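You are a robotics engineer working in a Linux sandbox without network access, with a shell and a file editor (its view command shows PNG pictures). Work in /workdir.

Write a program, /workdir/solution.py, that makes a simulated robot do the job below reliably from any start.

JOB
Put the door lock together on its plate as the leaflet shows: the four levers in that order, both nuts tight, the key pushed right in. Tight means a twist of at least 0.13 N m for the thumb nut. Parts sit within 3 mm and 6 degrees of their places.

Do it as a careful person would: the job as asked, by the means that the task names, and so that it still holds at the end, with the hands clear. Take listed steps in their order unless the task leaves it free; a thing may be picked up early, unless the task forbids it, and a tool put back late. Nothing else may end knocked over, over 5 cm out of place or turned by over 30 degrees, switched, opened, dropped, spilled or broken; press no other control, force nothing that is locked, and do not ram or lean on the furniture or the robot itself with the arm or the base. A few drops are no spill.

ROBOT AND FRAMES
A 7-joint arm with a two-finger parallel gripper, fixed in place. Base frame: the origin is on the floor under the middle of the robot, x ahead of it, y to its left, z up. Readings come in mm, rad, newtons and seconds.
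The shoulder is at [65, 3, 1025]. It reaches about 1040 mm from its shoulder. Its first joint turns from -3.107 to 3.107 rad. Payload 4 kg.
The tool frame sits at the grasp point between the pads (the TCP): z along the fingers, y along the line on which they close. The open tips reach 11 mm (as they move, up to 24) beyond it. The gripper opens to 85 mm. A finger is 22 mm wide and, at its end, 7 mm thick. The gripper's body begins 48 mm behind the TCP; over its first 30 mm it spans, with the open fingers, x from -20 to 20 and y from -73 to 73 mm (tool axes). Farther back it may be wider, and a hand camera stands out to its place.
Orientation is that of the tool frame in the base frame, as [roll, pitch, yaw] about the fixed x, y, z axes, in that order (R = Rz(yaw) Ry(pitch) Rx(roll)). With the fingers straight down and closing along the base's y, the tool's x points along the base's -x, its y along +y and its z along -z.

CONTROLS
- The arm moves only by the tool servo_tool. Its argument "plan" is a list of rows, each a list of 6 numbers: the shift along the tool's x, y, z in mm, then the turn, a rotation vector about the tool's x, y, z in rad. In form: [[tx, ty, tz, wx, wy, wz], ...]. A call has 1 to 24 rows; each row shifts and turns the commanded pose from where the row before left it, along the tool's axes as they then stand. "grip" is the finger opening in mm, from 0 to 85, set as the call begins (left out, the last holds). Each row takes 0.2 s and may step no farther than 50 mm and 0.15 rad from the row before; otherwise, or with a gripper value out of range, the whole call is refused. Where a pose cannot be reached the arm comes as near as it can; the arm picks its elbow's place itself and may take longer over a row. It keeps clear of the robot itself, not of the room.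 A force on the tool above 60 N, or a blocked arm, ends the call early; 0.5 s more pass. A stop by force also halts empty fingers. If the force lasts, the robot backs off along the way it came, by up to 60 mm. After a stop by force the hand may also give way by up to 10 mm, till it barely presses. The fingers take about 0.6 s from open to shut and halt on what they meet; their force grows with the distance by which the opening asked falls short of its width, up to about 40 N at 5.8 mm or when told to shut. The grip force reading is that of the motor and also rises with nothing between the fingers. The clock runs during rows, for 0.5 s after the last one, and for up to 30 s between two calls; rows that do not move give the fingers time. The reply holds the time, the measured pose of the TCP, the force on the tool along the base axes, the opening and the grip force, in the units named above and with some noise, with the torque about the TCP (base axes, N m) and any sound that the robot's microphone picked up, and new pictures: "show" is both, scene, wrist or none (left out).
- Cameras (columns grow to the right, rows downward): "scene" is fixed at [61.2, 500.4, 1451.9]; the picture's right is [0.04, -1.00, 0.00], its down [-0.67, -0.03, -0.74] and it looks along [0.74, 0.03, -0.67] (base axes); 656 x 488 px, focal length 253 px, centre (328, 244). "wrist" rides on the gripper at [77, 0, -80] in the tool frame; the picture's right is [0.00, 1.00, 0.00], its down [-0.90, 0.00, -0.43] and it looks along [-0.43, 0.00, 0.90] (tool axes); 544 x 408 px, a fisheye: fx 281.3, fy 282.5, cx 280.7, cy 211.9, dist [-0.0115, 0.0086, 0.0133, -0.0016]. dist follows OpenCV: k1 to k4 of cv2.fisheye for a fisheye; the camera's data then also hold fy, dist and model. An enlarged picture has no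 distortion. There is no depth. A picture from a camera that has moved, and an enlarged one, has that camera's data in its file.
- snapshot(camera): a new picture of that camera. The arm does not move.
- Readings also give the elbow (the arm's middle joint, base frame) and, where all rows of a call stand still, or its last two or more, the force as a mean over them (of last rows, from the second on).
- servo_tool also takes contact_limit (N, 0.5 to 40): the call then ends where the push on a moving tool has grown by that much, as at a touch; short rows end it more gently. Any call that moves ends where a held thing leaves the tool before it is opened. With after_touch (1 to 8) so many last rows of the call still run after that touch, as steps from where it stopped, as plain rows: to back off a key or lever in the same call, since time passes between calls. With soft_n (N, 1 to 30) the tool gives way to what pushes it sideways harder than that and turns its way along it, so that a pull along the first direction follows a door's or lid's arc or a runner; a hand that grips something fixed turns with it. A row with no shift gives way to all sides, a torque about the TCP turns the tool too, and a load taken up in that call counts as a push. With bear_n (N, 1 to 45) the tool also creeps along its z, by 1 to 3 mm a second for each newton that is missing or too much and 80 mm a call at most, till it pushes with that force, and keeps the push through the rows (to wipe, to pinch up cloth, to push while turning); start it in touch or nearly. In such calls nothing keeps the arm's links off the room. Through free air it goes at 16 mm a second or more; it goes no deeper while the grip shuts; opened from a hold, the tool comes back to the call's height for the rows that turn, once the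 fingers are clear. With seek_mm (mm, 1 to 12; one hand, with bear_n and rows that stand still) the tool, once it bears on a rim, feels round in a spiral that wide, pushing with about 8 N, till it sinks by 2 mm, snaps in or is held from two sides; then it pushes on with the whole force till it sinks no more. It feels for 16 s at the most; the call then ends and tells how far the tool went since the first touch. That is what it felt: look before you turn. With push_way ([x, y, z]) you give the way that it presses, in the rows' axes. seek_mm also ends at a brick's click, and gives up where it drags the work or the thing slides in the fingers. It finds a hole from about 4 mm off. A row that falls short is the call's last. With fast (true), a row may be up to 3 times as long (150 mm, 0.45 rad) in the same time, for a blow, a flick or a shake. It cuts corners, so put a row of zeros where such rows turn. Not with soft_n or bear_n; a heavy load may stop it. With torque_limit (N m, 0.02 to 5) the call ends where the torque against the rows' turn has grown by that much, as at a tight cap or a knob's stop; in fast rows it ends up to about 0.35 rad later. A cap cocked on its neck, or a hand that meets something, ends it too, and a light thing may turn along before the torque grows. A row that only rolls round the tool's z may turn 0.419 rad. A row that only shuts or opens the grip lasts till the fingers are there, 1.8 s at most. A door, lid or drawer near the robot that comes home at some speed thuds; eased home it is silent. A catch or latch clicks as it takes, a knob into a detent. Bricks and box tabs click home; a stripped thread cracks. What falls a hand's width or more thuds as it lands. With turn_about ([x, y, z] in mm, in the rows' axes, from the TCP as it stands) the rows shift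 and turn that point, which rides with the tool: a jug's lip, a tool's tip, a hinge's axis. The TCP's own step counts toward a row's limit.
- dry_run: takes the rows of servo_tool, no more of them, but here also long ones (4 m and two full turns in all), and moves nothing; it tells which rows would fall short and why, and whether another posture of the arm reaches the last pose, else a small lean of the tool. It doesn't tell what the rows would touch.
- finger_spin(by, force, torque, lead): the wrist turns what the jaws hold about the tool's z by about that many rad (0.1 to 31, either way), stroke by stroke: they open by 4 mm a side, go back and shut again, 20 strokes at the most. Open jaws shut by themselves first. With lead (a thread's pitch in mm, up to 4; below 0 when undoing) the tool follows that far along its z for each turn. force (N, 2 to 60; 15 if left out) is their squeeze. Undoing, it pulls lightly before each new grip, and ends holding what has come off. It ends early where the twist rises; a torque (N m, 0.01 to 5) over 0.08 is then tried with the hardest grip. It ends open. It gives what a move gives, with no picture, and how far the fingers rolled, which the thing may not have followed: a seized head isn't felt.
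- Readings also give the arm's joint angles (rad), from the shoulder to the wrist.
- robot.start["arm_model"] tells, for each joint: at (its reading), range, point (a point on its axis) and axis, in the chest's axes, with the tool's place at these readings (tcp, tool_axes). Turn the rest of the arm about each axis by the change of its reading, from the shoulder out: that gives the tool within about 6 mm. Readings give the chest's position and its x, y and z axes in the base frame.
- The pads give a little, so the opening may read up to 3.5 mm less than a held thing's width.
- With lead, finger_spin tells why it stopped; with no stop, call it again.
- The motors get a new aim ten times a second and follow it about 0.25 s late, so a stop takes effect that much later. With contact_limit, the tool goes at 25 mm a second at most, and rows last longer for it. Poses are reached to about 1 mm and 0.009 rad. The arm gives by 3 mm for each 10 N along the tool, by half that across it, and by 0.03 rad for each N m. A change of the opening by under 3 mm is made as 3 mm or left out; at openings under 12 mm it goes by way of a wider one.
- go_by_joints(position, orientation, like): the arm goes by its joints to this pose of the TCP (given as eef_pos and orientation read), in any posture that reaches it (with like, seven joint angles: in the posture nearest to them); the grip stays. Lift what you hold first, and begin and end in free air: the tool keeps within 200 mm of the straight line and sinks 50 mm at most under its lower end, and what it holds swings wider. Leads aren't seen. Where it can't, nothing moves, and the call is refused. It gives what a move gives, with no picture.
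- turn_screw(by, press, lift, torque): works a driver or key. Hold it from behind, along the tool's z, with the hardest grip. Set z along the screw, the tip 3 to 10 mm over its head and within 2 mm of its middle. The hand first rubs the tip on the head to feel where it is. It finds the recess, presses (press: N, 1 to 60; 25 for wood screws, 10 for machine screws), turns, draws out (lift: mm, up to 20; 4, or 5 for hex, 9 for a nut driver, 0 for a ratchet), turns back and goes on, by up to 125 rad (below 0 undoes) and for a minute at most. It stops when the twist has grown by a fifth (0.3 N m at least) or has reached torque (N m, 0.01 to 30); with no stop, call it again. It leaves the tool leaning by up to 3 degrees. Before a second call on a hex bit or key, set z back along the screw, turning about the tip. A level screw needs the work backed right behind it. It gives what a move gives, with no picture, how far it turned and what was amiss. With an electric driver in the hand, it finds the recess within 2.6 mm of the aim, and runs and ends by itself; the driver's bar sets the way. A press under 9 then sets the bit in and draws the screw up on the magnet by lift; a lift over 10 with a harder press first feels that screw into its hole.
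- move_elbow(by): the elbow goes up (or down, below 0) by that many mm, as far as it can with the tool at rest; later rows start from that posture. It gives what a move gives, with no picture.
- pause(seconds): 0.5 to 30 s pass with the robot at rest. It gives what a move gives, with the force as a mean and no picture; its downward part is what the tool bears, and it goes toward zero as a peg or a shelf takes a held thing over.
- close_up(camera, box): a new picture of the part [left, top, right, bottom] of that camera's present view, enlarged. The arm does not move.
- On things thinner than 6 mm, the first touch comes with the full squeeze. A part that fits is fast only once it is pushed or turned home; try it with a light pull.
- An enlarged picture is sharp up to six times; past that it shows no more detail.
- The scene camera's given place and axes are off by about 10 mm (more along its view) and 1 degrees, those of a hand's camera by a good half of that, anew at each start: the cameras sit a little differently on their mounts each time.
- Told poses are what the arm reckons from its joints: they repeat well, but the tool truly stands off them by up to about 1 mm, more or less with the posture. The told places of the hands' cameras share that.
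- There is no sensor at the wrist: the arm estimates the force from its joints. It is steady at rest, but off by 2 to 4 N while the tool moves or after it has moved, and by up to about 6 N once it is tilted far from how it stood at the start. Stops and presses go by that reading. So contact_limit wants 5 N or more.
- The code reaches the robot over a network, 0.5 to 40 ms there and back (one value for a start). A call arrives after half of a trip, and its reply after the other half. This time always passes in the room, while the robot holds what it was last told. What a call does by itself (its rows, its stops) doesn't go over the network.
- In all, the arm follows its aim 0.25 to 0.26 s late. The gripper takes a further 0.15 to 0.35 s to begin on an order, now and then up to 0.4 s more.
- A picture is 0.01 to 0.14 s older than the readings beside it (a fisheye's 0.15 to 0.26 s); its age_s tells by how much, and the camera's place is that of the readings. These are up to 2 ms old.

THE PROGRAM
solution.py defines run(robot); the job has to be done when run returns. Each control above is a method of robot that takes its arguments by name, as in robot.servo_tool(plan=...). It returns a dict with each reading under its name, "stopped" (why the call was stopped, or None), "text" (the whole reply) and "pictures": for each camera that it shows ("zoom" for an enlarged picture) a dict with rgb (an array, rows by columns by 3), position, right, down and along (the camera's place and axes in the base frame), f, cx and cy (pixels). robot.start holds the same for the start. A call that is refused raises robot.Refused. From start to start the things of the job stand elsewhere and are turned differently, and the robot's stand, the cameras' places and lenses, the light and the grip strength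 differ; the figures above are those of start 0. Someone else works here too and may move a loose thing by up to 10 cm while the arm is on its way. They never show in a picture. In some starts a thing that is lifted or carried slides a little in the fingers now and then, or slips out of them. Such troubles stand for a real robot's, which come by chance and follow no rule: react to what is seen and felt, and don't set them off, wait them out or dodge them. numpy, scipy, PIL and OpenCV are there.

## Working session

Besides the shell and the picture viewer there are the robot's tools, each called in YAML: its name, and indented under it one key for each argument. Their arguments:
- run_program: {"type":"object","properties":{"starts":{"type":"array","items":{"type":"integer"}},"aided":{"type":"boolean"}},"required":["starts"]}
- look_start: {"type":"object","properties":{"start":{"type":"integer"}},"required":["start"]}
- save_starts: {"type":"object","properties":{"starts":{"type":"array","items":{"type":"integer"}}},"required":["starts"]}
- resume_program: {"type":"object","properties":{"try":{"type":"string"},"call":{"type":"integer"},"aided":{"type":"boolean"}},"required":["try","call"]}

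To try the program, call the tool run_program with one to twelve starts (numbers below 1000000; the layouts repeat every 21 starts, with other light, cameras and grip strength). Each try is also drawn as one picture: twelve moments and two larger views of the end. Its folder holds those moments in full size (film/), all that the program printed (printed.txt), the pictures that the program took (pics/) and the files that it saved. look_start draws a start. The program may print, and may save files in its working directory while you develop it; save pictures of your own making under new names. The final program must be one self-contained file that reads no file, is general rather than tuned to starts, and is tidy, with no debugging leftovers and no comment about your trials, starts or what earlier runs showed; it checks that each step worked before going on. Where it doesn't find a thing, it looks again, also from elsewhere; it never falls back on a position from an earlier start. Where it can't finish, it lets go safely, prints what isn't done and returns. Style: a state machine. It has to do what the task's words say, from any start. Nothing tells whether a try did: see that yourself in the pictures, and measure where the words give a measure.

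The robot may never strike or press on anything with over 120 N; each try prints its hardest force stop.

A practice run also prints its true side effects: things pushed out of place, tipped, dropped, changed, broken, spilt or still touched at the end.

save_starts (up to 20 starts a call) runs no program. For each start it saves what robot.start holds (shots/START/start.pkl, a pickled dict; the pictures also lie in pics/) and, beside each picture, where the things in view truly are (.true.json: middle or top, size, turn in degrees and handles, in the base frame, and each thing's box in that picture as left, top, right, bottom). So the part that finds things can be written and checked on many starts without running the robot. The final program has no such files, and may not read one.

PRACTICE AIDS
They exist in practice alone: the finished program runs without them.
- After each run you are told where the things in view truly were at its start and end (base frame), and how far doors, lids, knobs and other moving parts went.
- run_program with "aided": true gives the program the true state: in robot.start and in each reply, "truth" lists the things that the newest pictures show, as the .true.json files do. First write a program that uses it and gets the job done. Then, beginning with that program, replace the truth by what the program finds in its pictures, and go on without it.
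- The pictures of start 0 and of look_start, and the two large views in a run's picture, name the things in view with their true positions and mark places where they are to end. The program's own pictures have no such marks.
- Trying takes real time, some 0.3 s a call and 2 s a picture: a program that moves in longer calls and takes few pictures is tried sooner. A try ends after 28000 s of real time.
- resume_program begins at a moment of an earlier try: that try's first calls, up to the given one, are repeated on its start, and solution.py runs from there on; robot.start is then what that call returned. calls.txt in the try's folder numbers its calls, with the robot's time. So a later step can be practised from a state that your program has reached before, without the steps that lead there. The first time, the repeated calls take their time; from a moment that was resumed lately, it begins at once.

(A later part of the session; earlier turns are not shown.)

```bash
cd /workdir && cat src/c_vision.py src/d_parts.py
```

```text
# -------------------------------------------------------------------------------------------- seeing

class Picture:
    """A picture of the hand camera, with the tool's pose and the fingers' opening at that moment."""

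    def __init__(self, data, tool, opening, mount):
        self.data, self.tool, self.opening, self.mount = data, tool, opening, mount
        self.rgb = np.ascontiguousarray(data['rgb'])
        self.size = np.array(self.rgb.shape[1::-1])
        self.image = cv2.GaussianBlur(np.sqrt(self.rgb.astype(np.float32) * 255), (0, 0), 0.8)
        self.hand = (fingers(opening).grown(0.8) + WRIST.part(slice(0, 1))).at(tool)

    @property
    def camera(self):
        return self.tool @ self.mount

    def project(self, points, camera=None):
        """Pixels of points in the base frame."""
        camera = self.camera if camera is None else camera
        local = (points - camera[:3, 3]) @ camera[:3, :3]
        data = self.data
        if data.get('model') == 'fisheye':
            radius = np.maximum(np.hypot(local[..., 0], local[..., 1]), 1e-9)
            angle = np.minimum(np.arctan2(radius, local[..., 2]), 1.6)
            scale = angle * np.polyval(np.r_[np.array(data['dist'])[::-1], 1], angle ** 2) / radius
        else:
            scale = 1 / np.maximum(local[..., 2], 1.0)
        return local[..., :2] * scale[..., None] * (data['f'], data.get('fy', data['f'])) + (data['cx'], data['cy'])

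    def inside(self, pixels, border=3):
        within = ((pixels > border) & (pixels < self.size - 1 - border)).all(-1)
        if self.data.get('model') == 'fisheye':
            within &= np.linalg.norm(pixels - (self.data['cx'], self.data['cy']), axis=-1) < 1.05 * self.data['f']
        return within

    def shows(self, points, blockers=Boxes()):
        return self.inside(self.project(points)) & ~(self.hand + blockers).hide(self.camera[:3, 3], points)

    def pixels_per_mm(self, point):
        return self.data['f'] / np.linalg.norm(point - self.camera[:3, 3])

    def edges_of(self, shape, pose, blockers):
        """The shape's edges that should show here, in the shape's own frame."""
        eye = carry(inverse(pose), self.camera[:3, 3])
        points, tangents, outward, outline = shape.edges(eye)
        shown = self.shows(carry(pose, points), blockers) & ~shape.solid.grown(-0.7).hide(eye, points + 0.5 * outward)
        return points[shown], tangents[shown], outward[shown], outline[shown]

    def normals(self, points, tangents):
        pixels = self.project(points)
        way = unit(self.project(points + 0.1 * tangents) - pixels)
        return pixels, np.stack([-way[..., 1], way[..., 0]], -1)

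    def nearest_edges(self, pixels, normals, span):
        """How far along each normal the clearest edge lies, and whether there is one."""
        steps = np.arange(-span - 1, span + 1.01, 0.5)
        profile = sample(self.image, pixels[:, None] + steps[:, None] * normals[:, None])
        slope = np.linalg.norm(profile[:, 2:] - profile[:, :-2], axis=2)
        peaks = (slope[:, 1:-1] >= slope[:, :-2]) & (slope[:, 1:-1] >= slope[:, 2:])
        best = (peaks * np.sqrt(slope[:, 1:-1]) * (1 - 0.6 * (steps[2:-2] / (span + 1)) ** 2)).argmax(1)
        rows = np.arange(len(pixels))
        before, peak, after = (slope[rows, best + k] for k in range(3))
        offset = steps[best + 2] + 0.25 * np.clip((before - after) / np.minimum(before - 2 * peak + after, -1e-6), -2, 2)
        return offset, peaks[rows, best] & (peak > 3.0)

    def tint_of(self, shape, pose, blockers):
        """The colour that shows just inside the shape's outline."""
        points, _, outward, outline = self.edges_of(shape, pose, blockers)
        pixels = self.project(carry(pose, points[outline] - 1.3 * outward[outline]))
        return np.median(tint(sample(self.rgb, pixels[None])[0]), 0) if outline.any() else np.full(3, np.inf)

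    def edge_maps(self, zoom):
        """How clearly an edge across each of eight directions shows near each pixel of a smaller copy."""
        image = cv2.resize(self.image, None, fx=zoom, fy=zoom, interpolation=cv2.INTER_AREA)
        dx, dy = cv2.Sobel(image, -1, 1, 0, scale=0.125), cv2.Sobel(image, -1, 0, 1, scale=0.125)
        xx, xy, yy = (dx * dx).sum(2), (dx * dy).sum(2), (dy * dy).sum(2)
        maps = []
        for angle in np.arange(8) * np.pi / 8:
            c, s = np.cos(angle), np.sin(angle)
            power = np.maximum(c * c * xx + 2 * c * s * xy + s * s * yy, 0).astype(np.float32)
            clear = power / (power + 16) * (power / (xx + yy + 1e-6)) ** 3
            maps.append(cv2.GaussianBlur(cv2.dilate(clear, np.ones((2, 2), np.uint8)), (0, 0), 0.8))
        return np.array(maps)

    def search(self, shape, poses, radius, blockers=Boxes()):
        """Slides each pose over its level plane to where the picture's edges suit it best; gives (score, pose) for each."""
        zoom = min(1.0, 1.3 / self.pixels_per_mm(poses[0][:3, 3]))
        reach = int(np.ceil(radius * 1.3))
        maps = np.pad(self.edge_maps(zoom), ((0, 0), (reach, reach + 1), (reach, reach + 1)))
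        windows = np.lib.stride_tricks.sliding_window_view(maps, (2 * reach + 1,) * 2, axis=(1, 2))
        found = []
        for pose in poses:
            points, tangents, _, outline = self.edges_of(shape, pose, blockers)
            if outline.sum() < 12:
                found.append((0.0, pose))
                continue
            pixels, normals = self.normals(carry(pose, points[outline]), tangents[outline] @ pose[:3, :3].T)
            way = np.round(np.arctan2(normals[:, 1], normals[:, 0]) * 8 / np.pi).astype(int) % 8
            columns, rows = np.round((pixels + 0.5) * zoom).astype(int).T
            scores = windows[way, rows, columns].mean(0)
            best = np.array(np.unravel_index(scores.argmax(), scores.shape))[::-1] - reach
            middle = carry(pose, points.mean(0))
            slopes = (self.project(middle + np.eye(3)[:2]) - self.project(middle)) * zoom
            found.append((float(scores.max()), shift(*np.linalg.solve(slopes.T, best)) @ pose))
        return found


def best_of(scored):
    return max(scored, key=lambda item: item[0])


def sample(image, pixels):
    pixels = pixels.astype(np.float32)
    return cv2.remap(image, pixels[..., 0], pixels[..., 1], cv2.INTER_LINEAR, borderMode=cv2.BORDER_REPLICATE)


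def fit_edges(shape, pictures, poses_at, prior, spans, blockers=Boxes(), start=None):
    """Moves a shape until its edges lie on those of the pictures.

    poses_at(x) gives the shape's pose for each picture and the camera's mount, for unknowns x that are expected
    within prior of zero.  Returns x and the share of the shape's outline that was found in place, with a little
    more for its inner edges.
    """
    x, share = np.zeros(len(prior)) if start is None else start, 0.0
    for span in spans:
        poses, mount = poses_at(x)
        matches, weight, outlines = [], [], []
        for index, (picture, pose) in enumerate(zip(pictures, poses)):
            picture.mount = mount
            points, tangents, _, outline = picture.edges_of(shape, pose, blockers)
            if len(points):
                scale = picture.pixels_per_mm(pose[:3, 3])
                pixels, normals = picture.normals(carry(pose, points), tangents @ pose[:3, :3].T)
                offset, found = picture.nearest_edges(pixels, normals, max(1.5, span * scale))
                matches.append((index, points, pixels + offset[:, None] * normals, normals / scale))
                weight.extend(found * np.where(outline, 1.0, 0.5))
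                outlines.extend(outline)
        if sum(outlines) < 20:
            return x, 0.0

        def misses(x):
            poses, mount = poses_at(x)
            return np.concatenate([((pictures[i].project(carry(poses[i], points), pictures[i].tool @ mount) - targets)
                                    * normals).sum(1) for i, points, targets, normals in matches])

        weight, miss, step = np.array(weight), misses(x), np.zeros(len(x))
        slopes = np.stack([(misses(x + nudge) - miss) / 1e-3 for nudge in np.diag(prior * 1e-3)], 1)
        for _ in range(6):
            trust = weight / (1 + ((miss + slopes @ step) / max(0.12, span / 4)) ** 2) / 0.6 ** 2
            step = -np.linalg.solve(slopes.T @ (slopes * trust[:, None]) + np.eye(len(x)),
                                    slopes.T @ (miss * trust) + x / prior)
        x = x + step * prior
        placed, outlines = (np.abs(miss + slopes @ step) < max(0.3, span / 2)) & (weight > 0), np.array(outlines)
        share = placed[outlines].mean() + 0.15 * placed[~outlines].sum() / max((~outlines).sum(), 15)
    return x, share


def fit_pose(shape, pictures, pose, prior, spans=(2.5, 2.0, 1.5, 1.0, 0.6, 0.5), blockers=Boxes(), pivot=None, start=None):
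    """The shape's pose near the given one, and how well it fits.

    prior holds the expected errors in mm and degrees, in the pivot's axes or else in the shape's own.  As the arm's
    told pose is a little off in each posture, every further picture may be shifted slightly against the first.
    """
    mount, pivot = pictures[0].mount, pose @ shift(*shape.points.mean(0)) if pivot is None else pivot
    prior = np.r_[prior[:3], np.radians(prior[3:]), np.full(3 * len(pictures) - 3, 0.4)]

    def poses_at(x):
        first = pivot @ twist(x[:6]) @ inverse(pivot) @ pose
        return [first] + [shift(*offset) @ first for offset in x[6:].reshape(-1, 3)], mount

    x, share = fit_edges(shape, pictures, poses_at, prior, spans, blockers, start)
    return poses_at(x)[0][0], share


def fit_mount(pictures, lock, mount):
    """The plate's pose and the camera's mount that suit all the pictures, from rough ones, and how well they fit.

    The plate is first sought in each picture by itself, as the told mount may be too far off to go by nearest edges.
    """
    prior, marks = np.r_[12, 12, 8, 0.004, 0.004, 0.05, 6, 6, 12, 0.01, 0.01, 0.01], PLATE.boxes.part([1]).corners()
    spins = [lock @ turn('z', angle) for angle in np.arange(-6, 7, 1.5)]
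    seen = [picture.project(carry(best_of(picture.search(PLATE, spins, 35))[1], marks)) for picture in pictures]

    def poses_at(x):
        return [lock @ twist(x[:6])] * len(pictures), mount @ twist(x[6:])

    def misses(x):
        poses, mount = poses_at(x)
        errors = [picture.project(carry(poses[0], marks), picture.tool @ mount) - pixels for picture, pixels in zip(pictures, seen)]
        return np.r_[np.ravel(errors) / 4, x / prior]

    rough = least_squares(misses, np.zeros(12), x_scale=prior, loss='soft_l1').x
    x, share = fit_edges(PLATE, pictures, poses_at, prior, (5, 4, 3, 2, 1.5, 1, 0.6, 0.5), start=rough)
    return poses_at(x)[0][0], poses_at(x)[1], share


def fit_held(shape, picture, pose, pinch, blockers):
    """The pose of a part that may have sunk in the fingers or swung about the pinch, as (share, pose)."""
    def doubt(slide):
        return np.abs(slide) @ (0.03, 0.02, 0.01, 0, 0.2, 0)

    slides = [np.r_[0, aside, sink, 0, np.radians(angle), 0] for aside, sink, angle in
              itertools.product((0, 3, -3), (0, 3, -3, 6, 9, 12), (0, 5, -5, 10, -10, 16, -16, 23, -23, 31, -31, 40, -40))]
    best = 0.0, pose
    for slide in sorted(slides, key=doubt):
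        if best[0] > 1.08 - doubt(slide):
            break
        fit, share = fit_pose(shape, [picture], pose, (2.5, 1, 5, 1, 15, 1), blockers=blockers, pivot=pinch, start=slide)
        best = best_of([best, (share - doubt(untwist(inverse(pinch) @ fit @ inverse(pose) @ pinch)), fit)])
    return best


class TopView:
    """A picture laid flat on a level plane: frame is the plane's pose, area its x and y ranges."""

    def __init__(self, picture, frame, area, scale, blockers=Boxes()):
        self.frame, self.area, self.scale, self.eye = frame, area, scale, picture.camera[:3, 3]
        x, y = np.meshgrid(np.arange(area[0], area[1], 1 / scale), np.arange(area[2], area[3], 1 / scale))
        points = carry(frame, np.stack([x, y, 0 * x], -1))
        self.rgb = sample(picture.rgb, picture.project(points)).astype(np.float32)
        sparse = points[::4, ::4]
        shown = picture.shows(sparse.reshape(-1, 3), blockers + picture.hand.grown(1.5)).reshape(sparse.shape[:2])
        self.valid = np.repeat(np.repeat(shown, 4, 0), 4, 1)[:x.shape[0], :x.shape[1]].astype(np.float32)

    def stamp(self, outlines, degrees, size, grow=0.0):
        """A mask of the first outline less the others, turned about its origin."""
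        masks = []
        for outline in outlines:
            points = np.asarray(outline) @ turn('z', degrees)[:2, :2].T * self.scale + size
            masks.append(cv2.fillPoly(np.zeros((2 * size + 1,) * 2, np.uint8), [np.round(points * 16).astype(np.int32)], 1, shift=4))
        mask = masks[0] * (sum(masks[1:]) == 0)
        disc = cv2.getStructuringElement(cv2.MORPH_ELLIPSE, (2 * int(round(abs(grow) * self.scale)) + 1,) * 2)
        return (cv2.dilate if grow > 0 else cv2.erode)(mask.astype(np.uint8), disc).astype(np.float32)

    def mean_under(self, values, mask):
        """The mean of the values under the mask at each place, and the share of the mask that is in view."""
        seen = cv2.filter2D(self.valid, -1, mask, borderType=cv2.BORDER_CONSTANT)
        total = cv2.filter2D(values * self.valid, -1, mask, borderType=cv2.BORDER_CONSTANT)
        return total / np.maximum(seen, 1), seen / mask.sum()

    def peaks(self, scores, angles, least, apart, most):
        """The best places of a score map, as (score, pose)."""
        found, scores = [], scores.copy()
        while len(found) < most and scores.max() > least:
            row, column = np.unravel_index(scores.argmax(), scores.shape)
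            place = shift(self.area[0] + column / self.scale, self.area[2] + row / self.scale)
            found.append((float(scores[row, column]), self.frame @ place @ turn('z', angles[row, column])))
            cv2.circle(scores, (int(column), int(row)), int(apart * self.scale), -1, -1)
        return found


def plate_candidates(picture, height):
    """Places where a grey rectangle of the plate's size lies within a wooden frame, the likeliest first."""
    view = TopView(picture, shift(z=height), (-500, 950, -950, 950), 0.4)
    grey = np.clip(np.log((view.rgb[..., 2] + 4) / (view.rgb[..., 0] + 4)), -1, 0.4)
    steel, board = [rounded(-64, 64, 34, 1)], [rounded(-82, 82, 50, 1), rounded(-67, 67, 37, 1)]
    scores, angles = np.full(grey.shape, -1, np.float32), np.zeros(grey.shape)
    for degrees in range(0, 180, 6):
        score, seen = 0, 1
        for sign, mask in ((1, view.stamp(steel, degrees, 42, -3)), (-1, view.stamp(board, degrees, 42))):
            mean, share = view.mean_under(grey, mask)
            score = score + sign * mean - np.sqrt(np.maximum(view.mean_under(grey ** 2, mask)[0] - mean ** 2, 0))
            seen = np.minimum(seen, share)
        better = (score > scores) & (seen > 0.6)
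        scores[better], angles[better] = score[better], degrees
< truncated lines 266-280 >
...- BENCH))
        super().__init__(picture, raised(lock, BENCH + level), bench.ravel(), 0.5)
        self.tints = tint(self.rgb)
        self.wood = np.median(self.tints[self.valid > 0], 0) if self.valid.any() else np.zeros(3)

    def candidates(self, kind, least, most):
        """Places that have a kind's colour in the kind's outline, as (score, pose)."""
        likeness = (self.valid / (1 + kind.mismatch(self.tints - self.wood) ** 4)).astype(np.float32)
        scores, angles = np.zeros(likeness.shape, np.float32), np.zeros(likeness.shape)
        size = int((np.abs(kind.outline).max() + 22) * self.scale)
        for degrees in [0] if kind.is_round else range(0, 180, 10):
            inner = self.stamp([kind.outline], degrees, size, -2)
            outer = self.stamp([kind.outline], degrees, size, 14) - self.stamp([kind.outline], degrees, size, 6)
            score = cv2.filter2D(likeness, -1, inner / inner.sum() - outer / outer.sum(), borderType=cv2.BORDER_CONSTANT)
            angles[score > scores] = degrees
            scores = np.maximum(score, scores)
        return self.peaks(scores, angles, least, np.abs(kind.outline).max() + 10, most)


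def locate(kind, pictures, guesses, radius, blockers, prior):
    """The pose near one of the guesses that suits the pictures best, as (share, pose).

    Of two poses that fit equally well it takes the one that accounts for more edges, and rather the upright one.
    """
    blockers = blockers.part(np.linalg.norm(blockers.centres - guesses[0][:3, 3], axis=1) < 250)
    searches = [picture.search(kind.shape, guesses, radius, blockers) for picture in pictures]
    fits, tried = [], []
    for found in sorted(zip(*searches), key=lambda found: -sum(score for score, _ in found)):
        pose = found[0][1]
        if any(np.linalg.norm(untwist(inverse(other) @ pose)[3:]) < 0.14 for other in tried):
            continue
        tried.append(pose)
        middle = carry(pose, kind.middle)
        normal, target = 1e-3 * np.eye(3), 1e-3 * middle
        for picture, (_, seen) in zip(pictures, found):
            ray = unit(carry(seen, kind.middle) - picture.camera[:3, 3])
            across = np.eye(3) - np.outer(ray, ray)
            normal, target = normal + across, target + across @ picture.camera[:3, 3]
        pose = shift(*(np.linalg.solve(normal, target) - middle)) @ pose
        pose, share = fit_pose(kind.shape, pictures, pose, prior, blockers=blockers)
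        count = sum(picture.edges_of(kind.shape, pose, blockers)[3].sum() for picture in pictures)
        fits.append((share + 0.35 * np.log(count + 1) + 0.02 * pose[2, 2], share, pose))
        if len(tried) > max(5, np.sqrt(len(guesses)) / 2.5):
            break
    return best_of(fits)[1:]


# ----------------------------------------------------------------------------------------- the parts

Grasp = collections.namedtuple('Grasp', 'cost pose width')
Step = collections.namedtuple('Step', 'name kind seat hover lifts')
TILTS = (0, 10, -10, 20, -20, 30, -30, 40, -40, 45, -45, 48, -48, 52, -52, 57, -57)
EVERY_WAY, ALL_ROUND = (sorted(range(-180, 180, step), key=abs) for step in (15, 5))
UPRIGHT, LYING, FLIPPED = np.eye(4), turn('y', 90), turn('y', 180)


def facing(x, y, z, yaws, roll=0):
    """Frames at a point of a part whose y axes are lines that the fingers may close along."""
    return [shift(x, y, z) @ turn('x', roll) @ turn('z', yaw) for yaw in yaws]


def pinches(cost, frames, width, face, lowest, tilts=TILTS, offsets=(0,), quarters=(0, 2)):
    """Grasps whose pads close on the origin of a frame, in the part's frame; the more they cover, the less they cost.

    face holds half the length and half the height of what the part offers to a pad, quarters the sides of that
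    face that may be uppermost, and lowest the heights over its lower edge that the fingertips may reach down to.
    """
    across, back = np.meshgrid(np.arange(-10.75, 11, 0.5), np.arange(0.25, 36, 0.5))
    pad = np.c_[across.ravel(), np.zeros(across.size), finger_reach(width) - back.ravel()]
    sure = (np.abs(across.ravel()) < 10) & (back.ravel() > 0.5)
    grasps = []
    for quarter, tilt in itertools.product(quarters, tilts):
        x, _, z = carry(turn('y', tilt) @ DOWN, pad).T
        length, height = face[::(-1) ** quarter]
        for (rank, low), offset in itertools.product(enumerate(lowest), offsets):
            rise = low + 0.3 - height - z.min()
            level = np.abs(z + rise) < height
            aside = offset - x[level].sum() / max(level.sum(), 1)
            area = (level & sure & (np.abs(x + aside) < length)).sum() / 4
            pose = turn('y', 90 * quarter) @ shift(aside, 0, rise) @ turn('y', tilt) @ DOWN
            grasps += [Grasp(cost + abs(tilt) / 10 + rank / 2 + abs(offset) / 6 + 50 / area, frame @ pose, width)
                       for frame in frames if area > 1.2]
    return grasps


class Kind:
    """A sort of part: how it looks, how it may lie and how it may be taken.

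    tint is its colour against the bench's, within spread, and outline its rough shape from above.  rests holds
    the turns in which it may be put down, the best first, each with the lean from which it falls back into it.
    twin leads to the pose that is easiest to mistake for its own, and leans holds the turns in which it lies
    about as long as it has not fallen.
    """

    def __init__(self, name, shape, tint, spread, outline, grasps, rests, twin, leans=(UPRIGHT,), is_round=False):
        self.name, self.shape, self.tint, self.spread, self.outline = name, shape, np.array(tint), spread, outline
        self.grasps = sorted(grasps, key=lambda grasp: grasp.cost)
        self.rests, self.twin, self.leans, self.is_round = rests, twin, leans, is_round
        self.corners = shape.boxes.corners()
        self.middle, self.size = (self.corners.min(0) + self.corners.max(0)) / 2, np.ptp(self.corners, axis=0)
        self.is_flat = self.size[0] > 2 * self.size[2]

    def mismatch(self, tints):
        return np.linalg.norm((tints - self.tint) / self.spread, axis=-1)

    def misfit(self, pose, ideal):
        """How far the part's extremities are from where they should be: across and up."""
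        points = np.array([[0, 0, 0], 2 * self.middle]) if self.is_round else self.corners
        miss = carry(pose, points) - carry(ideal, points)
        return np.linalg.norm(miss[:, :2], axis=1).max(), max(miss[:, 2], key=abs)

    def laid(self, rotation, place):
        """The pose in which the part, turned like this, has its lowest point level with the place and its middle over it."""
        pose = shift(*(place - carry(rotation, self.middle))) @ rotation
        return raised(pose, place[2] - carry(pose, self.corners)[:, 2].min())

    def guesses(self, place, yaw):
        """Poses in which the part may lie on this place, pointing about this way."""
        yaws = [yaw] if self.is_round else yaw + np.add.outer((0, 180), (0, -5, 5, -10, 10)).ravel()
        return [self.laid(turn('z', angle) @ lean, place) for lean in self.leans for angle in yaws]

    def tumbles(self, place, like=None):
        """Poses in which the part may have come to lie on this place after a fall, or those that point like this one."""
        pitches = (0, 15, -15, 30, -30) + (() if self.is_flat else (50, -50)) + (70, -70, 90, -90) * self.is_round
        rolls = (0,) if self.is_round else sorted((0, 15, -15, 180, *range(30, 180, 30), *range(-30, -180, -30)), key=abs)
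        turns = [turn('z', yaw) @ turn('y', pitch) @ turn('x', roll) @ (UPRIGHT if self.is_flat else LYING)
                 for pitch in pitches for roll in rolls
                 for yaw in np.arange(0, 360, 360 / np.ceil(0.65 * max(*self.size, 30) * np.cos(np.radians(pitch))))]
        length = 0 if self.is_flat else 2
        return [self.laid(rotation, place) for rotation in turns if like is None or abs(rotation[:3, length] @ like[:3, length]) > 0.82]

    def squared(self, pose, way):
        """A round part's pose, spun about its axis so that its y axis points this way."""
        x, y, _ = way @ pose[:3, :3]
        return pose @ turn('z', np.degrees(np.arctan2(-x, y))) if self.is_round and np.hypot(x, y) > 0.1 else pose

    def squeezed(self, held):
        """A part's pose in the tool's frame once the pads have turned its flat sides square to them."""
        side, middle = max(held[:3, :3].T, key=lambda axis: abs(axis[1])), carry(held, self.middle)
        return shift(*middle) @ swing(side, np.array([0, np.sign(side[1]), 0])) @ shift(*-middle) @ held if self.is_flat else held

    def releases(self, held, width, rest, limit):
        """How a part held like this can be let go over a level top at the origin, to end in this rest: (cost, lean, tool)."""
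        held, hand = self.squared(held, np.array([0, 1, 0])), open_hand(width, 2, 0.5).corners()
        righting, resting = untwist(swing((rest @ inverse(held))[:3, 2], -UP)), self.laid(rest, np.zeros(3))
        for lean in np.unique(np.minimum(np.linspace(0, limit, 11), np.degrees(np.linalg.norm(righting)))):
            pose = self.laid(twist(unit(righting) * np.radians(lean)) @ rest, np.zeros(3))
            foot = self.corners[carry(pose, self.corners)[:, 2].argmin()]
            tool = shift(*(carry(resting, foot) - carry(pose, foot))[:2]) @ pose @ inverse(held)
            lift, slant = max(0.5, 0.2 - carry(tool, hand)[:, 2].min()), angle_between(tool[:3, 2], -UP)
            if lift < 12 and slant < 88:
                yield (lean / 20) ** 2 + lift / 2 + slant / 15, lean, raised(tool, lift)


class Thing:
    """A part and where it is."""

    def __init__(self, kind, pose, share=1.0, fallen=False):
        self.kind, self.pose, self.share, self.fallen = kind, pose, share, fallen

    @property
    def boxes(self):
        return self.kind.shape.boxes.at(self.pose)

    @property
    def middle(self):
        return carry(self.pose, self.kind.middle)


def lever(name, belly, gate, tint, spread):
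    grasps = pinches(3, facing(27.5, 0, 1.5, (90, -90)), 75, (4, 1.5), (-4, -2.8, -1.7, -0.6, -0.1), range(-55, 56, 5),
                     (0, 2, -2, 4, -4), range(4))
    for cost, place in ((0, 34), (1, 29), (1, 39), (2, 24), (2, 44), (3, 8), (4, 3), (3, 59), (4, 62)):
        bulge = belly * (20 < place < 48)
        grasps += pinches(cost, facing(place, -bulge / 2, 1.5, (0, 180)), 21 + bulge, (8, 1.5), (-2, -1.2, -0.5, -0.1, 0.3))
    for place in (30, 15, 45, 0, 58):
        grasps += pinches(3, facing(place, 0, 1.5, (0, 180), 90), 3, (8, 10), (8, 14), quarters=range(4))
    leans = [turn(*lean) for lean in (('x', 0), ('x', 27), ('x', -27), ('y', 10), ('y', -10))]
    return Kind(name, lever_shape(belly, gate), tint, spread, rounded(-37, 37, 11, 3), grasps,
                ((UPRIGHT, 75), (FLIPPED, 45)), shift(z=3) @ DOWN, leans)


def bolt():
    grasps = pinches(2, facing(90, 0, 9, (90, -90)), 36, (10, 4), (0, 2), TILTS[:7], (0, 6, -6), (0, 1, 3))
    for (cost, place, top), (extra, yaw) in itertools.product(((0, 64, 4), (0.5, 72, 13), (1, 84, 13), (1.5, 98, 13), (3, 45, 4)),
                                                              ((0, 180), (1.5, 0))):
        grasps += pinches(cost + extra, facing(place, 0, top / 2, [yaw]), 20.8, (10, top / 2), (0.7, -0.5) if top == 4 else (1.5, 4))
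    for place, top in ((90, 13), (55, 4), (25, 4)):
        grasps += pinches(3, facing(place, 0, top / 2, (0, 180), 90), top, (10, 10), (6, 12))
    return Kind('bolt', bolt_shape(), (-0.14, 0.34, 0.25), (0.15, 0.16, 0.8), rounded(-60, 60, 10.5, 1), grasps,
                ((UPRIGHT, 75), (FLIPPED, 30)), shift(z=13) @ DOWN)


def cover():
    grasps = [grasp for x, roll in itertools.product((0, 15, -15, 30, -30), (0, 8, -8, 16, -16))
              for grasp in pinches(abs(x) / 12 + abs(roll), facing(x, 0, 12.5, (0, 180), roll), 58, (20, 12.5), (6, 13))]
    grasps += pinches(3, facing(0, 0, 12.5, (0, 180), 90), 25, (40, 29), (40,))
    return Kind('cover', cover_shape(), (-0.72, 0.1, -0.65), (0.25, 0.25, 0.7), rounded(-57, 57, 29, 3), grasps,
                ((UPRIGHT, 60), (FLIPPED, 30)), turn('z', 180))


def sleeve():
    grasps = pinches(0, facing(0, 0, 11, ALL_ROUND), 14, (3, 11), (7, 3, 12), offsets=(0, 7, -7, 13, -13), quarters=[0])
    grasps += pinches(0, facing(0, 0, 11, EVERY_WAY), 14, (3, 11), (-3, -1.5, 0.5), TILTS[:9], (0, 5, -5), (1, 3))
    grasps += pinches(3, facing(0, 0, 11, (0, 180), 90), 22, (5, 5), (-1, 2), quarters=(1, 3))
    return Kind('sleeve', sleeve_shape(), (0.04, -0.5, -0.1), (0.09, 0.28, 1.2), circle(0, 0, 8), grasps,
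                ((UPRIGHT, 8), (LYING, 30), (inverse(LYING), 30), (FLIPPED, 8)), UPRIGHT, is_round=True)


def nut():
    grasps = pinches(0, facing(0, 0, 6.75, ALL_ROUND), 19, (3, 6.75), (2.5, 5), offsets=(0, 6, -6))
    grasps += pinches(0, facing(0, 0, 6.75, EVERY_WAY), 19, (3, 6.75), (-4.5, -2, 0), quarters=(1, 3))
    grasps += pinches(3, facing(0, 0, 8, (0, 180), 90), 16, (4, 4), (-3, 0), quarters=(1, 3))
    return Kind('nut', nut_shape(), (0.03, -0.4, 0.15), (0.09, 0.22, 1.0), circle(0, 0, 10), grasps,
                ((UPRIGHT, 22), (LYING, 22), (inverse(LYING), 22), (FLIPPED, 22)), shift(z=14) @ DOWN, is_round=True)


def key():
    grasps = pinches(0, facing(0, 0, 55, (0, 180)), 3.4, (10, 12), (3,), TILTS[:7], quarters=range(4))
    grasps += pinches(3, facing(0, 0, 54, (90, -90)), 26, (1.7, 4), (-4, -8), quarters=(0, 2))
    for roll in (0, 7, -7, 14, -14, 20, -20):
        frames = facing(0, 0, 55, (90 + roll, roll - 90))
        grasps += pinches(1 + abs(roll) / 10, frames, 26, (1.7, 4), (-4, -3.2, -2.4, -1.6, -0.9, -0.3), quarters=(1, 3))
    grasps += pinches(15, facing(0, 0, 28, EVERY_WAY), 6.6, (1.5, 6), (-3, -2), TILTS[:5], quarters=(1, 3))
    return Kind('key', key_shape(), (-0.14, 0.34, 0.2), (0.15, 0.2, 0.9), circle(0, 0, 8), grasps,
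                ((turn('x', -90), 75), (turn('x', 90), 45)), turn('z', 180))


BOLT, COVER, SLEEVE, NUT, KEY = bolt(), cover(), sleeve(), nut(), key()
LEVERS = (lever('brass lever', 2, 45.1, (0.03, -0.4, 0.05), (0.08, 0.17, 0.7)),
          lever('blued lever', 5, 45.7, (-0.52, 0.85, -0.45), (0.25, 0.3, 0.9)),
          lever('copper lever', 4, 46.3, (0.48, -0.4, -0.5), (0.17, 0.25, 0.8)),
          lever('black lever', 3, 46.9, (-0.15, 0.35, -1.0), (0.15, 0.2, 0.5)))
KINDS = (BOLT, COVER) + LEVERS + (NUT, SLEEVE, KEY)
SIDES = ('left', 'right')
STEPS = ([Step('bolt', BOLT, shift(*PINS[0][:2]), 27, (0.5, 7))]
         + [Step(kind.name, kind, shift(*PINS[0][:2], height), 27 - height, (1, 16.5 - height))
            for height, kind in zip((4, 7, 10, 13), LEVERS)]
         + [Step(side + ' sleeve', SLEEVE, shift(*stud), 41, (1, 8)) for side, stud in zip(SIDES, STUDS)]
         + [Step('cover', COVER, shift(), 41, (0.3, 3))]
         + [Step(side + ' nut', NUT, shift(*stud, 25), 16, (3, 4)) for side, stud in zip(SIDES, STUDS)]
         + [Step('key', KEY, shift(*BUSH, 1.5), 31, (2, 3))])
```

```bash
cd /workdir && cat src/e_arm.py src/f_bench.py
```

```text
# ------------------------------------------------------------------------------------------- the arm

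STILL = [0.0] * 6
CAMERA_PLACE = (77.0, 0.0, -80.5)


class Trouble(Exception):
    """A step did not go as planned."""


def camera_of(data):
    pose = shift(*data['position'])
    pose[:3, :3] = Rotation.from_matrix(np.c_[data['right'], data['down'], data['along']]).as_matrix()
    return pose


class Arm:
    """Moves the tool, takes pictures, and knows which poses the arm reaches with its elbow up."""

    def __init__(self, robot):
        self.robot, self.lens, self.offset = robot, robot.start['pictures']['wrist'], np.zeros(3)
        self.note(robot.start)
        self.told_mount = self.mount = inverse(self.pose) @ camera_of(self.lens)
        self.told_mount[:3, 3] = CAMERA_PLACE
        model = robot.start['arm_model']
        points = np.array(model['point']) + robot.start['chest position']
        self.shoulder = np.r_[points[0, :2], points[1, 2]]
        self.upper, self.fore = np.linalg.norm(points[3] - points[1]), np.linalg.norm(points[5] - points[3])
        self.hand = np.linalg.norm(np.array(model['tcp']) + robot.start['chest position'] - points[5])
        self.limits, self.missed = np.array(model['range']), []

    def rest(self):
        """The arm lags behind its aim and pictures behind the readings, so it has to have stood still for a moment."""
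        if not self.rested:
            self.note(self.robot.pause(seconds=1.0))
            self.rested = True

    def note(self, reply):
        self.reply, self.rested = reply, False
        self.pose = shift(*(reply['eef_pos'] + self.offset))
        self.pose[:3, :3] = Rotation.from_euler('xyz', reply['orientation']).as_matrix()
        self.opening = float(np.clip(reply['grip_width'], 0, 85))
        return reply

    def wrist(self, pose):
        return pose[:3, 3] - self.hand * pose[:3, 2]

    def joints_for(self, pose, spare=0.1):
        """Joint angles with the elbow up, or None where they don't leave this much to spare or the arm failed to go twice."""
        if spare and sum(np.linalg.norm(self.wrist(pose) - self.wrist(goal)) < 70 for goal in self.missed) > 1:
            return None
        wrist = self.wrist(pose) - self.shoulder
        distance = np.linalg.norm(wrist)
        bend = (distance ** 2 - self.upper ** 2 - self.fore ** 2) / (2 * self.upper * self.fore)
        if not np.cos(self.limits[3, 1] - 0.05 - spare) < bend < np.cos(0.28 + spare):
            return None
        elbow, base = np.arccos(bend), np.arctan2(wrist[1], wrist[0])
        lean = np.arccos(wrist[2] / distance) - np.arctan2(self.fore * np.sin(elbow), self.upper + self.fore * bend)
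        rest = (turn('y', -np.degrees(lean + elbow)) @ turn('z', -np.degrees(base)) @ pose @ turn('z', 180))[:3, :3]
        joints = np.array([base, lean, 0, elbow, -np.arctan2(rest[1, 2], rest[0, 2]), np.arccos(np.clip(rest[2, 2], -1, 1)),
                           -np.arctan2(rest[2, 1], -rest[2, 0])])
        within = (np.abs(joints) < self.limits[:, 1] - spare)[[0, 1, 5]].all()
        return joints if within and joints[5] * np.cos(joints[4]) > -0.15 - (0.1 - spare) else None

    def at_ease(self, pose):
        """Whether the arm reaches the pose with its wrist well bent."""
        joints = self.joints_for(pose)
        return joints is not None and joints[5] * np.cos(joints[4]) > 0.15

    def contorted(self):
        joints = self.reply['joint angles']
        return abs(joints[2]) > 1.1 or self.at_ease(self.pose) and (joints[5] < 0 or abs(joints[4]) > 2.2)

    def bearing(self, point):
        return np.degrees(np.arctan2(*(point - self.shoulder)[1::-1]))

    def turn_to(self, goal):
        """By how many degrees the tool has to swivel to get to this pose, the way round that its last joint allows."""
        joints = self.reply['joint angles']
        sides = [self.bearing(self.wrist(pose)) for pose in (self.pose, goal)]
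        wound = sides[0] + np.degrees(joints[6] + joints[4] * np.cos(joints[5]))
        return sides[1] + wrap(swivel(goal) - sides[1]) - wound - wrap(swivel(self.pose) - wound)

    def follow(self, poses, **options):
        """Runs through the poses and comes to rest; says whether something stopped the arm."""
        rows = [untwist(inverse(a) @ b).tolist() for a, b in zip([self.pose] + poses, poses)]
        rows += [] if 'contact_limit' in options else [STILL] * 6
        for first in range(0, len(rows), 24):
            if self.note(self.robot.servo_tool(plan=rows[first:first + 24], **options))['stopped']:
                return True
        self.rested = 'contact_limit' not in options
        return False

    def move(self, goal, step=20.0, **options):
        self.rest()
        return self.follow(line(self.pose, goal, step), **options)

    def settle(self, goal):
        """Takes out what is left between the tool and its goal."""
        for _ in range(4):
            self.rest()
            error = untwist(inverse(self.pose) @ goal)
            if np.linalg.norm(error / (0.35, 0.35, 0.6, 0.007, 0.007, 0.007)) < 1:
                return
            if self.move(goal):
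                raise Trouble('the arm was stopped')

    def grip(self, opening):
        self.note(self.robot.servo_tool(plan=[STILL] * 6, grip=float(opening)))
        self.rested = True

    def lookout(self, bearing):
        """A pose in free air from which the camera looks out at this bearing."""
        return shift(*self.shoulder) @ turn('z', bearing) @ shift(340, 0, 20) @ turn('y', -40) @ DOWN

    def unwind(self):
        """Goes by the joints into the usual posture, at a lookout close by."""
        for side, height in itertools.product((0, 25, -25), (0, 50)):
            goal = raised(self.lookout(self.bearing(self.pose[:3, 3]) + side), height)
            angles = Rotation.from_matrix(goal[:3, :3]).as_euler('xyz')
            with contextlib.suppress(self.robot.Refused):
                self.note(self.robot.go_by_joints(position=goal[:3, 3].tolist(), orientation=angles.tolist(),
                                                  like=self.joints_for(goal, 0.0).tolist()))
                return

    def raise_elbow(self):
        if abs(self.reply['joint angles'][2]) > 0.3:
            self.note(self.robot.move_elbow(by=120))

    def picture(self, data):
        """Takes in a picture, and brings the tool's told place into line with the camera's."""
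        tool = camera_of(data) @ inverse(self.told_mount)
        error = (tool - self.pose)[:3, 3]
        self.offset, self.pose = self.offset + error, shift(*error) @ self.pose
        return Picture(data, tool, self.opening, self.mount)

    def snapshot(self):
        self.rest()
        return self.picture(self.robot.snapshot(camera='wrist')['pictures']['wrist'])

    def close_up(self, points):
        """An enlarged picture of the room that these points span."""
        self.rest()
        lens = Picture(self.lens, self.pose, self.opening, self.mount)
        pixels = np.clip(lens.project(points), 0, lens.size)
        half = min(max(np.ptp(pixels, axis=0).max() / 2 + 4, lens.size[0] / 12), 165)
        middle = (pixels.min(0) + pixels.max(0)) / 2
        box = np.r_[np.clip(middle - half, 0, lens.size - 40), np.clip(middle + half, 40, lens.size)]
        return self.picture(self.robot.close_up(camera='wrist', box=[int(side) for side in box])['pictures']['zoom'])


# ----------------------------------------------------------------------- moving and looking at the bench

SIGHTS = ((0.3, 0.05), (-0.3, 0.5), (-0.3, 0.05), (0.3, 0.5), (0.0, 0.75), (0.6, 0.3), (-0.6, 0.3), (0.0, -0.3))
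GOOD_FIT = 0.55
AT_REST, ANYHOW = (3, 3, 3, 12, 8, 4), (4, 4, 10, 12, 10, 6)


class Bench:
    """What is known of the bench, and how to move over it and look at it."""

    def __init__(self, arm):
        self.arm = arm
        self.lock, self.level, self.fixed, self.wood = None, None, Boxes(), np.zeros(3)
        self.loose, self.built, self.mirages, self.carried = [], [], [], None

    def settle_on(self, lock):
        self.lock, self.level, self.fixed = lock, lock[2, 3] + BENCH, (furniture() + PLATE.boxes).at(lock)

    def obstacles(self, without=None):
        return sum((thing.boxes for thing in self.loose + self.built if thing is not without), self.fixed)

    def blockers(self, without=None):
        return self.obstacles(without).grown(-1.5)

    def body(self):
        """All that moves with the tool, in the tool's frame."""
        return fingers(self.arm.opening) + WRIST + (self.carried.boxes if self.carried else Boxes())

    def clearance(self, pose, body, obstacles, spare=0.1):
        return -np.inf if self.arm.joints_for(pose, spare) is None else body.at(pose).gap(obstacles)

    def route(self, goal, step, margin=8.0):
        """The poses along the shortest of a few ways that keep clear of everything, also of parts that were moved."""
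        arm, start, body, obstacles = self.arm, self.arm.pose, self.body(), self.obstacles()
        ends = [(pose, body.at(pose).gap(obstacles) - 0.5) for pose in (start, goal)]
        strays = Boxes.of((*BENCH_TOP[0], *BENCH_TOP[1], BENCH, BENCH + 22)).at(self.lock)
        way_round = arm.turn_to(goal)

        def clear(poses, obstacles, growth):
            return all(self.clearance(pose, body, obstacles, 0.0)
                       >= min([margin] + [least + growth * np.linalg.norm(pose[:3, 3] - end[:3, 3]) for end, least in ends])
                       for pose in poses[::-1])

        def exits(end):
            home = unit((arm.shoulder - end[:3, 3]) * (1, 1, 0))
            poses = [end] + [raised(end, height) for height in (20, 40, 65, 95, 130)]
            poses += [end @ shift(z=-back) for back in (30, 60, 100, 150)]
            poses += [shift(*(home * back)) @ raised(end, height) for back, height in ((60, 30), (100, 80), (150, 150))]
            return [pose for pose in poses if clear(line(end, pose, 12), obstacles, 0)]

        ways = [[start, a, b, goal] for a, b in itertools.product(exits(start), exits(goal))]
        ways.sort(key=lambda way: np.linalg.norm(np.diff([pose[:3, 3] for pose in way], axis=0), axis=1).sum())
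        for _, a, b, _ in ways:
            if clear(line(a, b, 12, way_round), obstacles + strays, 0.3):
                return line(start, a, step) * (a is not start) + line(a, b, step, way_round) + line(b, goal, step) * (b is not goal)
        raise Trouble('there is no free way')

    def travel(self, goal):
        arm, step = self.arm, 18 if self.carried else 30
        arm.raise_elbow()
        arm.rest()
        if arm.contorted():
            note('UNWIND', arm.reply['joint angles'])
            arm.follow(self.route(shift(*(arm.lookout(arm.bearing(arm.pose[:3, 3])) - arm.pose)[:3, 3]) @ arm.pose, step))
            arm.unwind()
            arm.rest()
        for _ in range(2):
            if arm.follow(self.route(goal, step)):
                break
            if np.linalg.norm(arm.pose[:3, 3] - goal[:3, 3]) < 4:
                return
        arm.missed.append(goal)
        raise Trouble(arm.reply['stopped'] or 'the arm fell short')

    def viewpoint(self, target, sight, distance, yaws=None):
        """A tool pose from which the camera sees the target along this sight, which is given in the lock's frame."""
        arm, body, obstacles = self.arm, self.body(), self.obstacles()
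        sight = self.lock[:3, :3] @ unit(np.r_[sight, -1.0])
        present = heading(arm.pose) - heading(self.lock)
        yaws = yaws or sorted(range(0, 360, 30), key=lambda yaw: abs(wrap(yaw - present)))
        for share, yaw in itertools.product((0, 0.5, 1, 1.5), yaws):
            pose = (twist(share * untwist(swing(-UP, sight))) @ turn('z', heading(self.lock)) @ turn('x', 12 * share ** 2)
                    @ turn('z', yaw) @ DOWN)
            pose[:3, 3] = target - distance * sight - pose[:3, :3] @ arm.mount[:3, 3]
            x, y, z = sight @ pose[:3, :3]
            if -0.1 < -x / z < 0.5 and abs(y / z) < 0.5 and arm.at_ease(pose) and self.clearance(pose, body, obstacles) > 15:
                return pose
        return None

    def overlook(self):
        picture = self.arm.snapshot()
        view = BenchView(picture, self.lock)
        self.wood = view.wood
        return picture, view

    def scan(self):
        """Looks round from where the arm stands and brings the list of loose parts up to date."""
        picture, view = self.overlook()
        candidates = [(kind, score, pose) for kind in KINDS if self.wanted(kind)
                      for score, pose in view.candidates(kind, 0.25, 8 if kind.is_round else 3)]
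        for thing in list(self.loose):
            shows = any(kind is thing.kind and np.linalg.norm((pose[:3, 3] - thing.middle)[:2]) < 14 for kind, _, pose in candidates)
            if not shows and self.in_plain_view(picture, thing) and self.look_at(thing)[0] < GOOD_FIT:
                self.loose.remove(thing)
        for kind, _, pose in sorted(candidates, key=lambda item: (item[0].is_round, -item[1])):
            spot = Boxes.of((-2, 2, -2, 2, -12, 12)).at(pose)
            known = [thing for thing in self.loose + self.built if thing.share > 0.75]
            if (angle_between(pose[:3, 3] - view.eye, -UP) < 36 and self.missing(kind, 0.75)
                    and all(spot.gap(thing.boxes) > 2 for thing in known)):
                self.examine(kind, kind.guesses(np.r_[pose[:2, 3], self.level + (5 if kind in LEVERS else 1)], heading(pose)))

    def search(self, kind, last):
        """Looks from where the arm stands for a part that may lie anyhow: where its colour shows, and where it was last."""
        view = self.overlook()[1]
        for spot in [pose[:3, 3] for _, pose in view.candidates(kind, 0.15, 8)] + [last]:
            if self.missing(kind, 0.8) and angle_between(spot - view.eye, -UP) < 36:
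                self.examine(kind, kind.tumbles(self.ground(view.eye, spot)), fallen=True)

    def ground(self, eye, point):
        """The place on the bench, or on what stands there, of a part that shows toward this point."""
        obstacles, patch = self.obstacles(), np.mgrid[-8:9:8, -8:9:8, 20:21].reshape(3, -1).T
        for height in self.level + np.arange(70, 0, -3):
            place = eye + (point - eye) * (height - eye[2]) / (point[2] - eye[2])
            floor = max(np.median(obstacles.floors(place + patch)), self.level)
            if height < floor + 10:
                return np.r_[place[:2], floor]

    def in_plain_view(self, picture, thing):
        corners = thing.boxes.grown(2).corners()
        corners = corners[corners[:, 2] > thing.middle[2]]
        return (picture.shows(corners, self.blockers(thing)).all()
                and angle_between(thing.middle - picture.camera[:3, 3], -UP) < 32)

    def look_at(self, thing):
        """How well, and in which pose, a part shows close to where it is thought to be."""
        picture = self.arm.close_up(thing.boxes.grown(10).corners())
        share, pose = locate(thing.kind, [picture], [thing.pose], 4, self.blockers(thing), (1.5, 1.5, 0.2, 0.3, 0.3, 1))
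        note('last look', share, untwist(inverse(thing.pose) @ pose))
        keep('last', thing.kind, [picture], pose)
        return share, pose

    def wanted(self, kind):
        """How many parts of this kind should lie about."""
        return sum(step.kind is kind for step in STEPS[len(self.built) + bool(self.carried):])

    def things(self, kind):
        return [thing for thing in self.loose if thing.kind is kind]

    def missing(self, kind, least=0.0):
        return sum(thing.share > least for thing in self.things(kind)) < self.wanted(kind)

    def coloured(self, kind, pictures, pose, blockers):
        """Whether the colour within the outline is the kind's rather than another's."""
        tints = [picture.tint_of(kind.shape, pose, blockers) - self.wood for picture in pictures]
        return any(kind.mismatch(seen) < 1 + min(other.mismatch(seen) for other in KINDS) for seen in tints)

    def examine(self, kind, guesses, fallen=False):
        """Takes a close look at a place and notes the part if it is there."""
        picture = self.arm.close_up(carry(np.array(guesses), kind.shape.boxes.grown(18).corners()).reshape(-1, 3))
        radius, prior = (np.clip(0.35 * kind.size.max(), 14, 30), ANYHOW) if fallen else (14, AT_REST)
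        share, pose = locate(kind, [picture], guesses, radius, self.blockers(), prior)
        ray, sunk = carry(pose, kind.middle) - picture.camera[:3, 3], self.level - carry(pose, kind.corners)[:, 2].min()
        thing = Thing(kind, shift(*(ray * max(sunk, 0) / ray[2])) @ pose, share, fallen)
        note('examine', kind.name, len(guesses), share, self.show(pose), self.coloured(kind, [picture], pose, self.blockers()), truth(kind, pose))
        keep('examine', kind, [picture], pose)
        if share < GOOD_FIT or fallen and (share < 0.62 or not self.coloured(kind, [picture], pose, self.blockers())):
            return
        alike = [other for other in self.loose + self.built + self.mirages if not fallen or kind.mismatch(other.kind.tint) < 2]
        rivals = [other for other in alike if thing.boxes.grown(-1.2).gap(other.boxes.grown(-1.2)) < 0
                  or other.kind is kind and np.linalg.norm(other.middle - thing.middle) < 10]
        if all(other.share < share for other in rivals):
            self.loose = [other for other in self.loose if other not in rivals] + [thing]
            if len(self.things(kind)) > self.wanted(kind):
                self.loose.remove(min(self.things(kind), key=lambda other: other.share))

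    def show(self, pose):
        local = inverse(self.lock) @ pose
        return np.r_[local[:3, 3], Rotation.from_matrix(local[:3, :3]).as_euler('xyz', degrees=True)].round(1)

    def views_of(self, thing, count, margin):
        """Enlarged pictures of a part from different sides."""
        pictures, used, outline = [], [], carry(thing.pose, thing.kind.shape.points)
        for sight in SIGHTS:
            if len(used) == count or any(np.hypot(*np.subtract(sight, other)) < 0.44 for other in used):
                continue
            pose = self.viewpoint(thing.middle, sight, 200)
            if pose is not None and self.blockers(thing).hide((pose @ self.arm.mount)[:3, 3], outline).mean() < 0.6:
                self.travel(pose)
                pictures.append(self.arm.close_up(thing.boxes.grown(margin).corners()))
                used.append(sight)
        return pictures

    def measure(self, thing, guesses):
        """Finds a loose part's exact pose; says whether it is there, and forgets it if it is not."""
        kind, blockers = thing.kind, self.blockers(thing)
        count, margin, radius, prior = (3, 18, 16, ANYHOW) if thing.fallen else (2, 12, 12, AT_REST)
        if thing.fallen:
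            guesses = [shift(*(thing.middle - carry(pose, kind.middle))) @ pose for pose in kind.tumbles(thing.middle, thing.pose)]
        pictures = self.views_of(thing, count, margin)
        share, pose = locate(kind, pictures, [thing.pose] + guesses, radius, blockers, prior) if pictures else (0, thing.pose)
        if thing.fallen and share > GOOD_FIT:
            share, pose = locate(kind, pictures, [pose, pose @ kind.twin], 2, blockers, prior)
        note('measure', kind.name, share, self.show(pose), len(pictures), self.coloured(kind, pictures, pose, blockers), truth(kind, pose))
        keep('measure', kind, pictures, pose)
        if share > GOOD_FIT and self.coloured(kind, pictures, pose, blockers):
            thing.pose, thing.share = self.grounded(kind, pose), share + 0.3
            return True
        self.loose.remove(thing)
        self.mirages += [Thing(kind, thing.pose, min(thing.share + 0.05, 0.85))] * thing.fallen
        return False

    def confirm(self, kind, pose):
        """The part, noted as a loose one, if it is about in this pose; a key may have turned in its hole."""
        thing = Thing(kind, pose)
        self.loose.append(thing)
        spins = [pose @ turn('z', angle) for angle in range(-75, 76, 15) if kind is KEY]
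        return thing if self.measure(thing, spins) else None

    def in_keyhole(self, pose):
        tip = (inverse(self.lock @ shift(*BUSH)) @ pose)[:3, 3]
        return np.hypot(*tip[:2]) < 6 and tip[2] < 12 and angle_between(pose[:3, 2], UP) < 12

    def grounded(self, kind, pose):
        """The pose made exact where the part lies flat on the bench, and settled where it looks the same both ways round."""
        middle = carry(pose, kind.middle)
        if kind is SLEEVE and pose[:3, 2] @ (UP + 0.4 * unit(self.arm.shoulder - middle)) < 0:
            pose = pose @ shift(*2 * kind.middle) @ FLIPPED
        if kind is KEY and angle_between(pose[:3, 2], UP) < 12 and abs(wrap(heading(pose) - heading(self.lock))) > 90:
            pose = pose @ turn('z', 180)
        pose = kind.squared(pose, np.cross(UP, pose[:3, 2]))
        for rest, _ in kind.rests if kind is not KEY else ():
            up = pose[:3, :3] @ rest[2, :3]
            flat = kind.laid(swing(up, UP) @ pose, np.r_[middle[:2], self.level])
            if angle_between(up, UP) < (6 if kind.is_round else 2.5) and abs(carry(flat, kind.middle)[2] - middle[2]) < 1.3:
                return flat
        return pose
```

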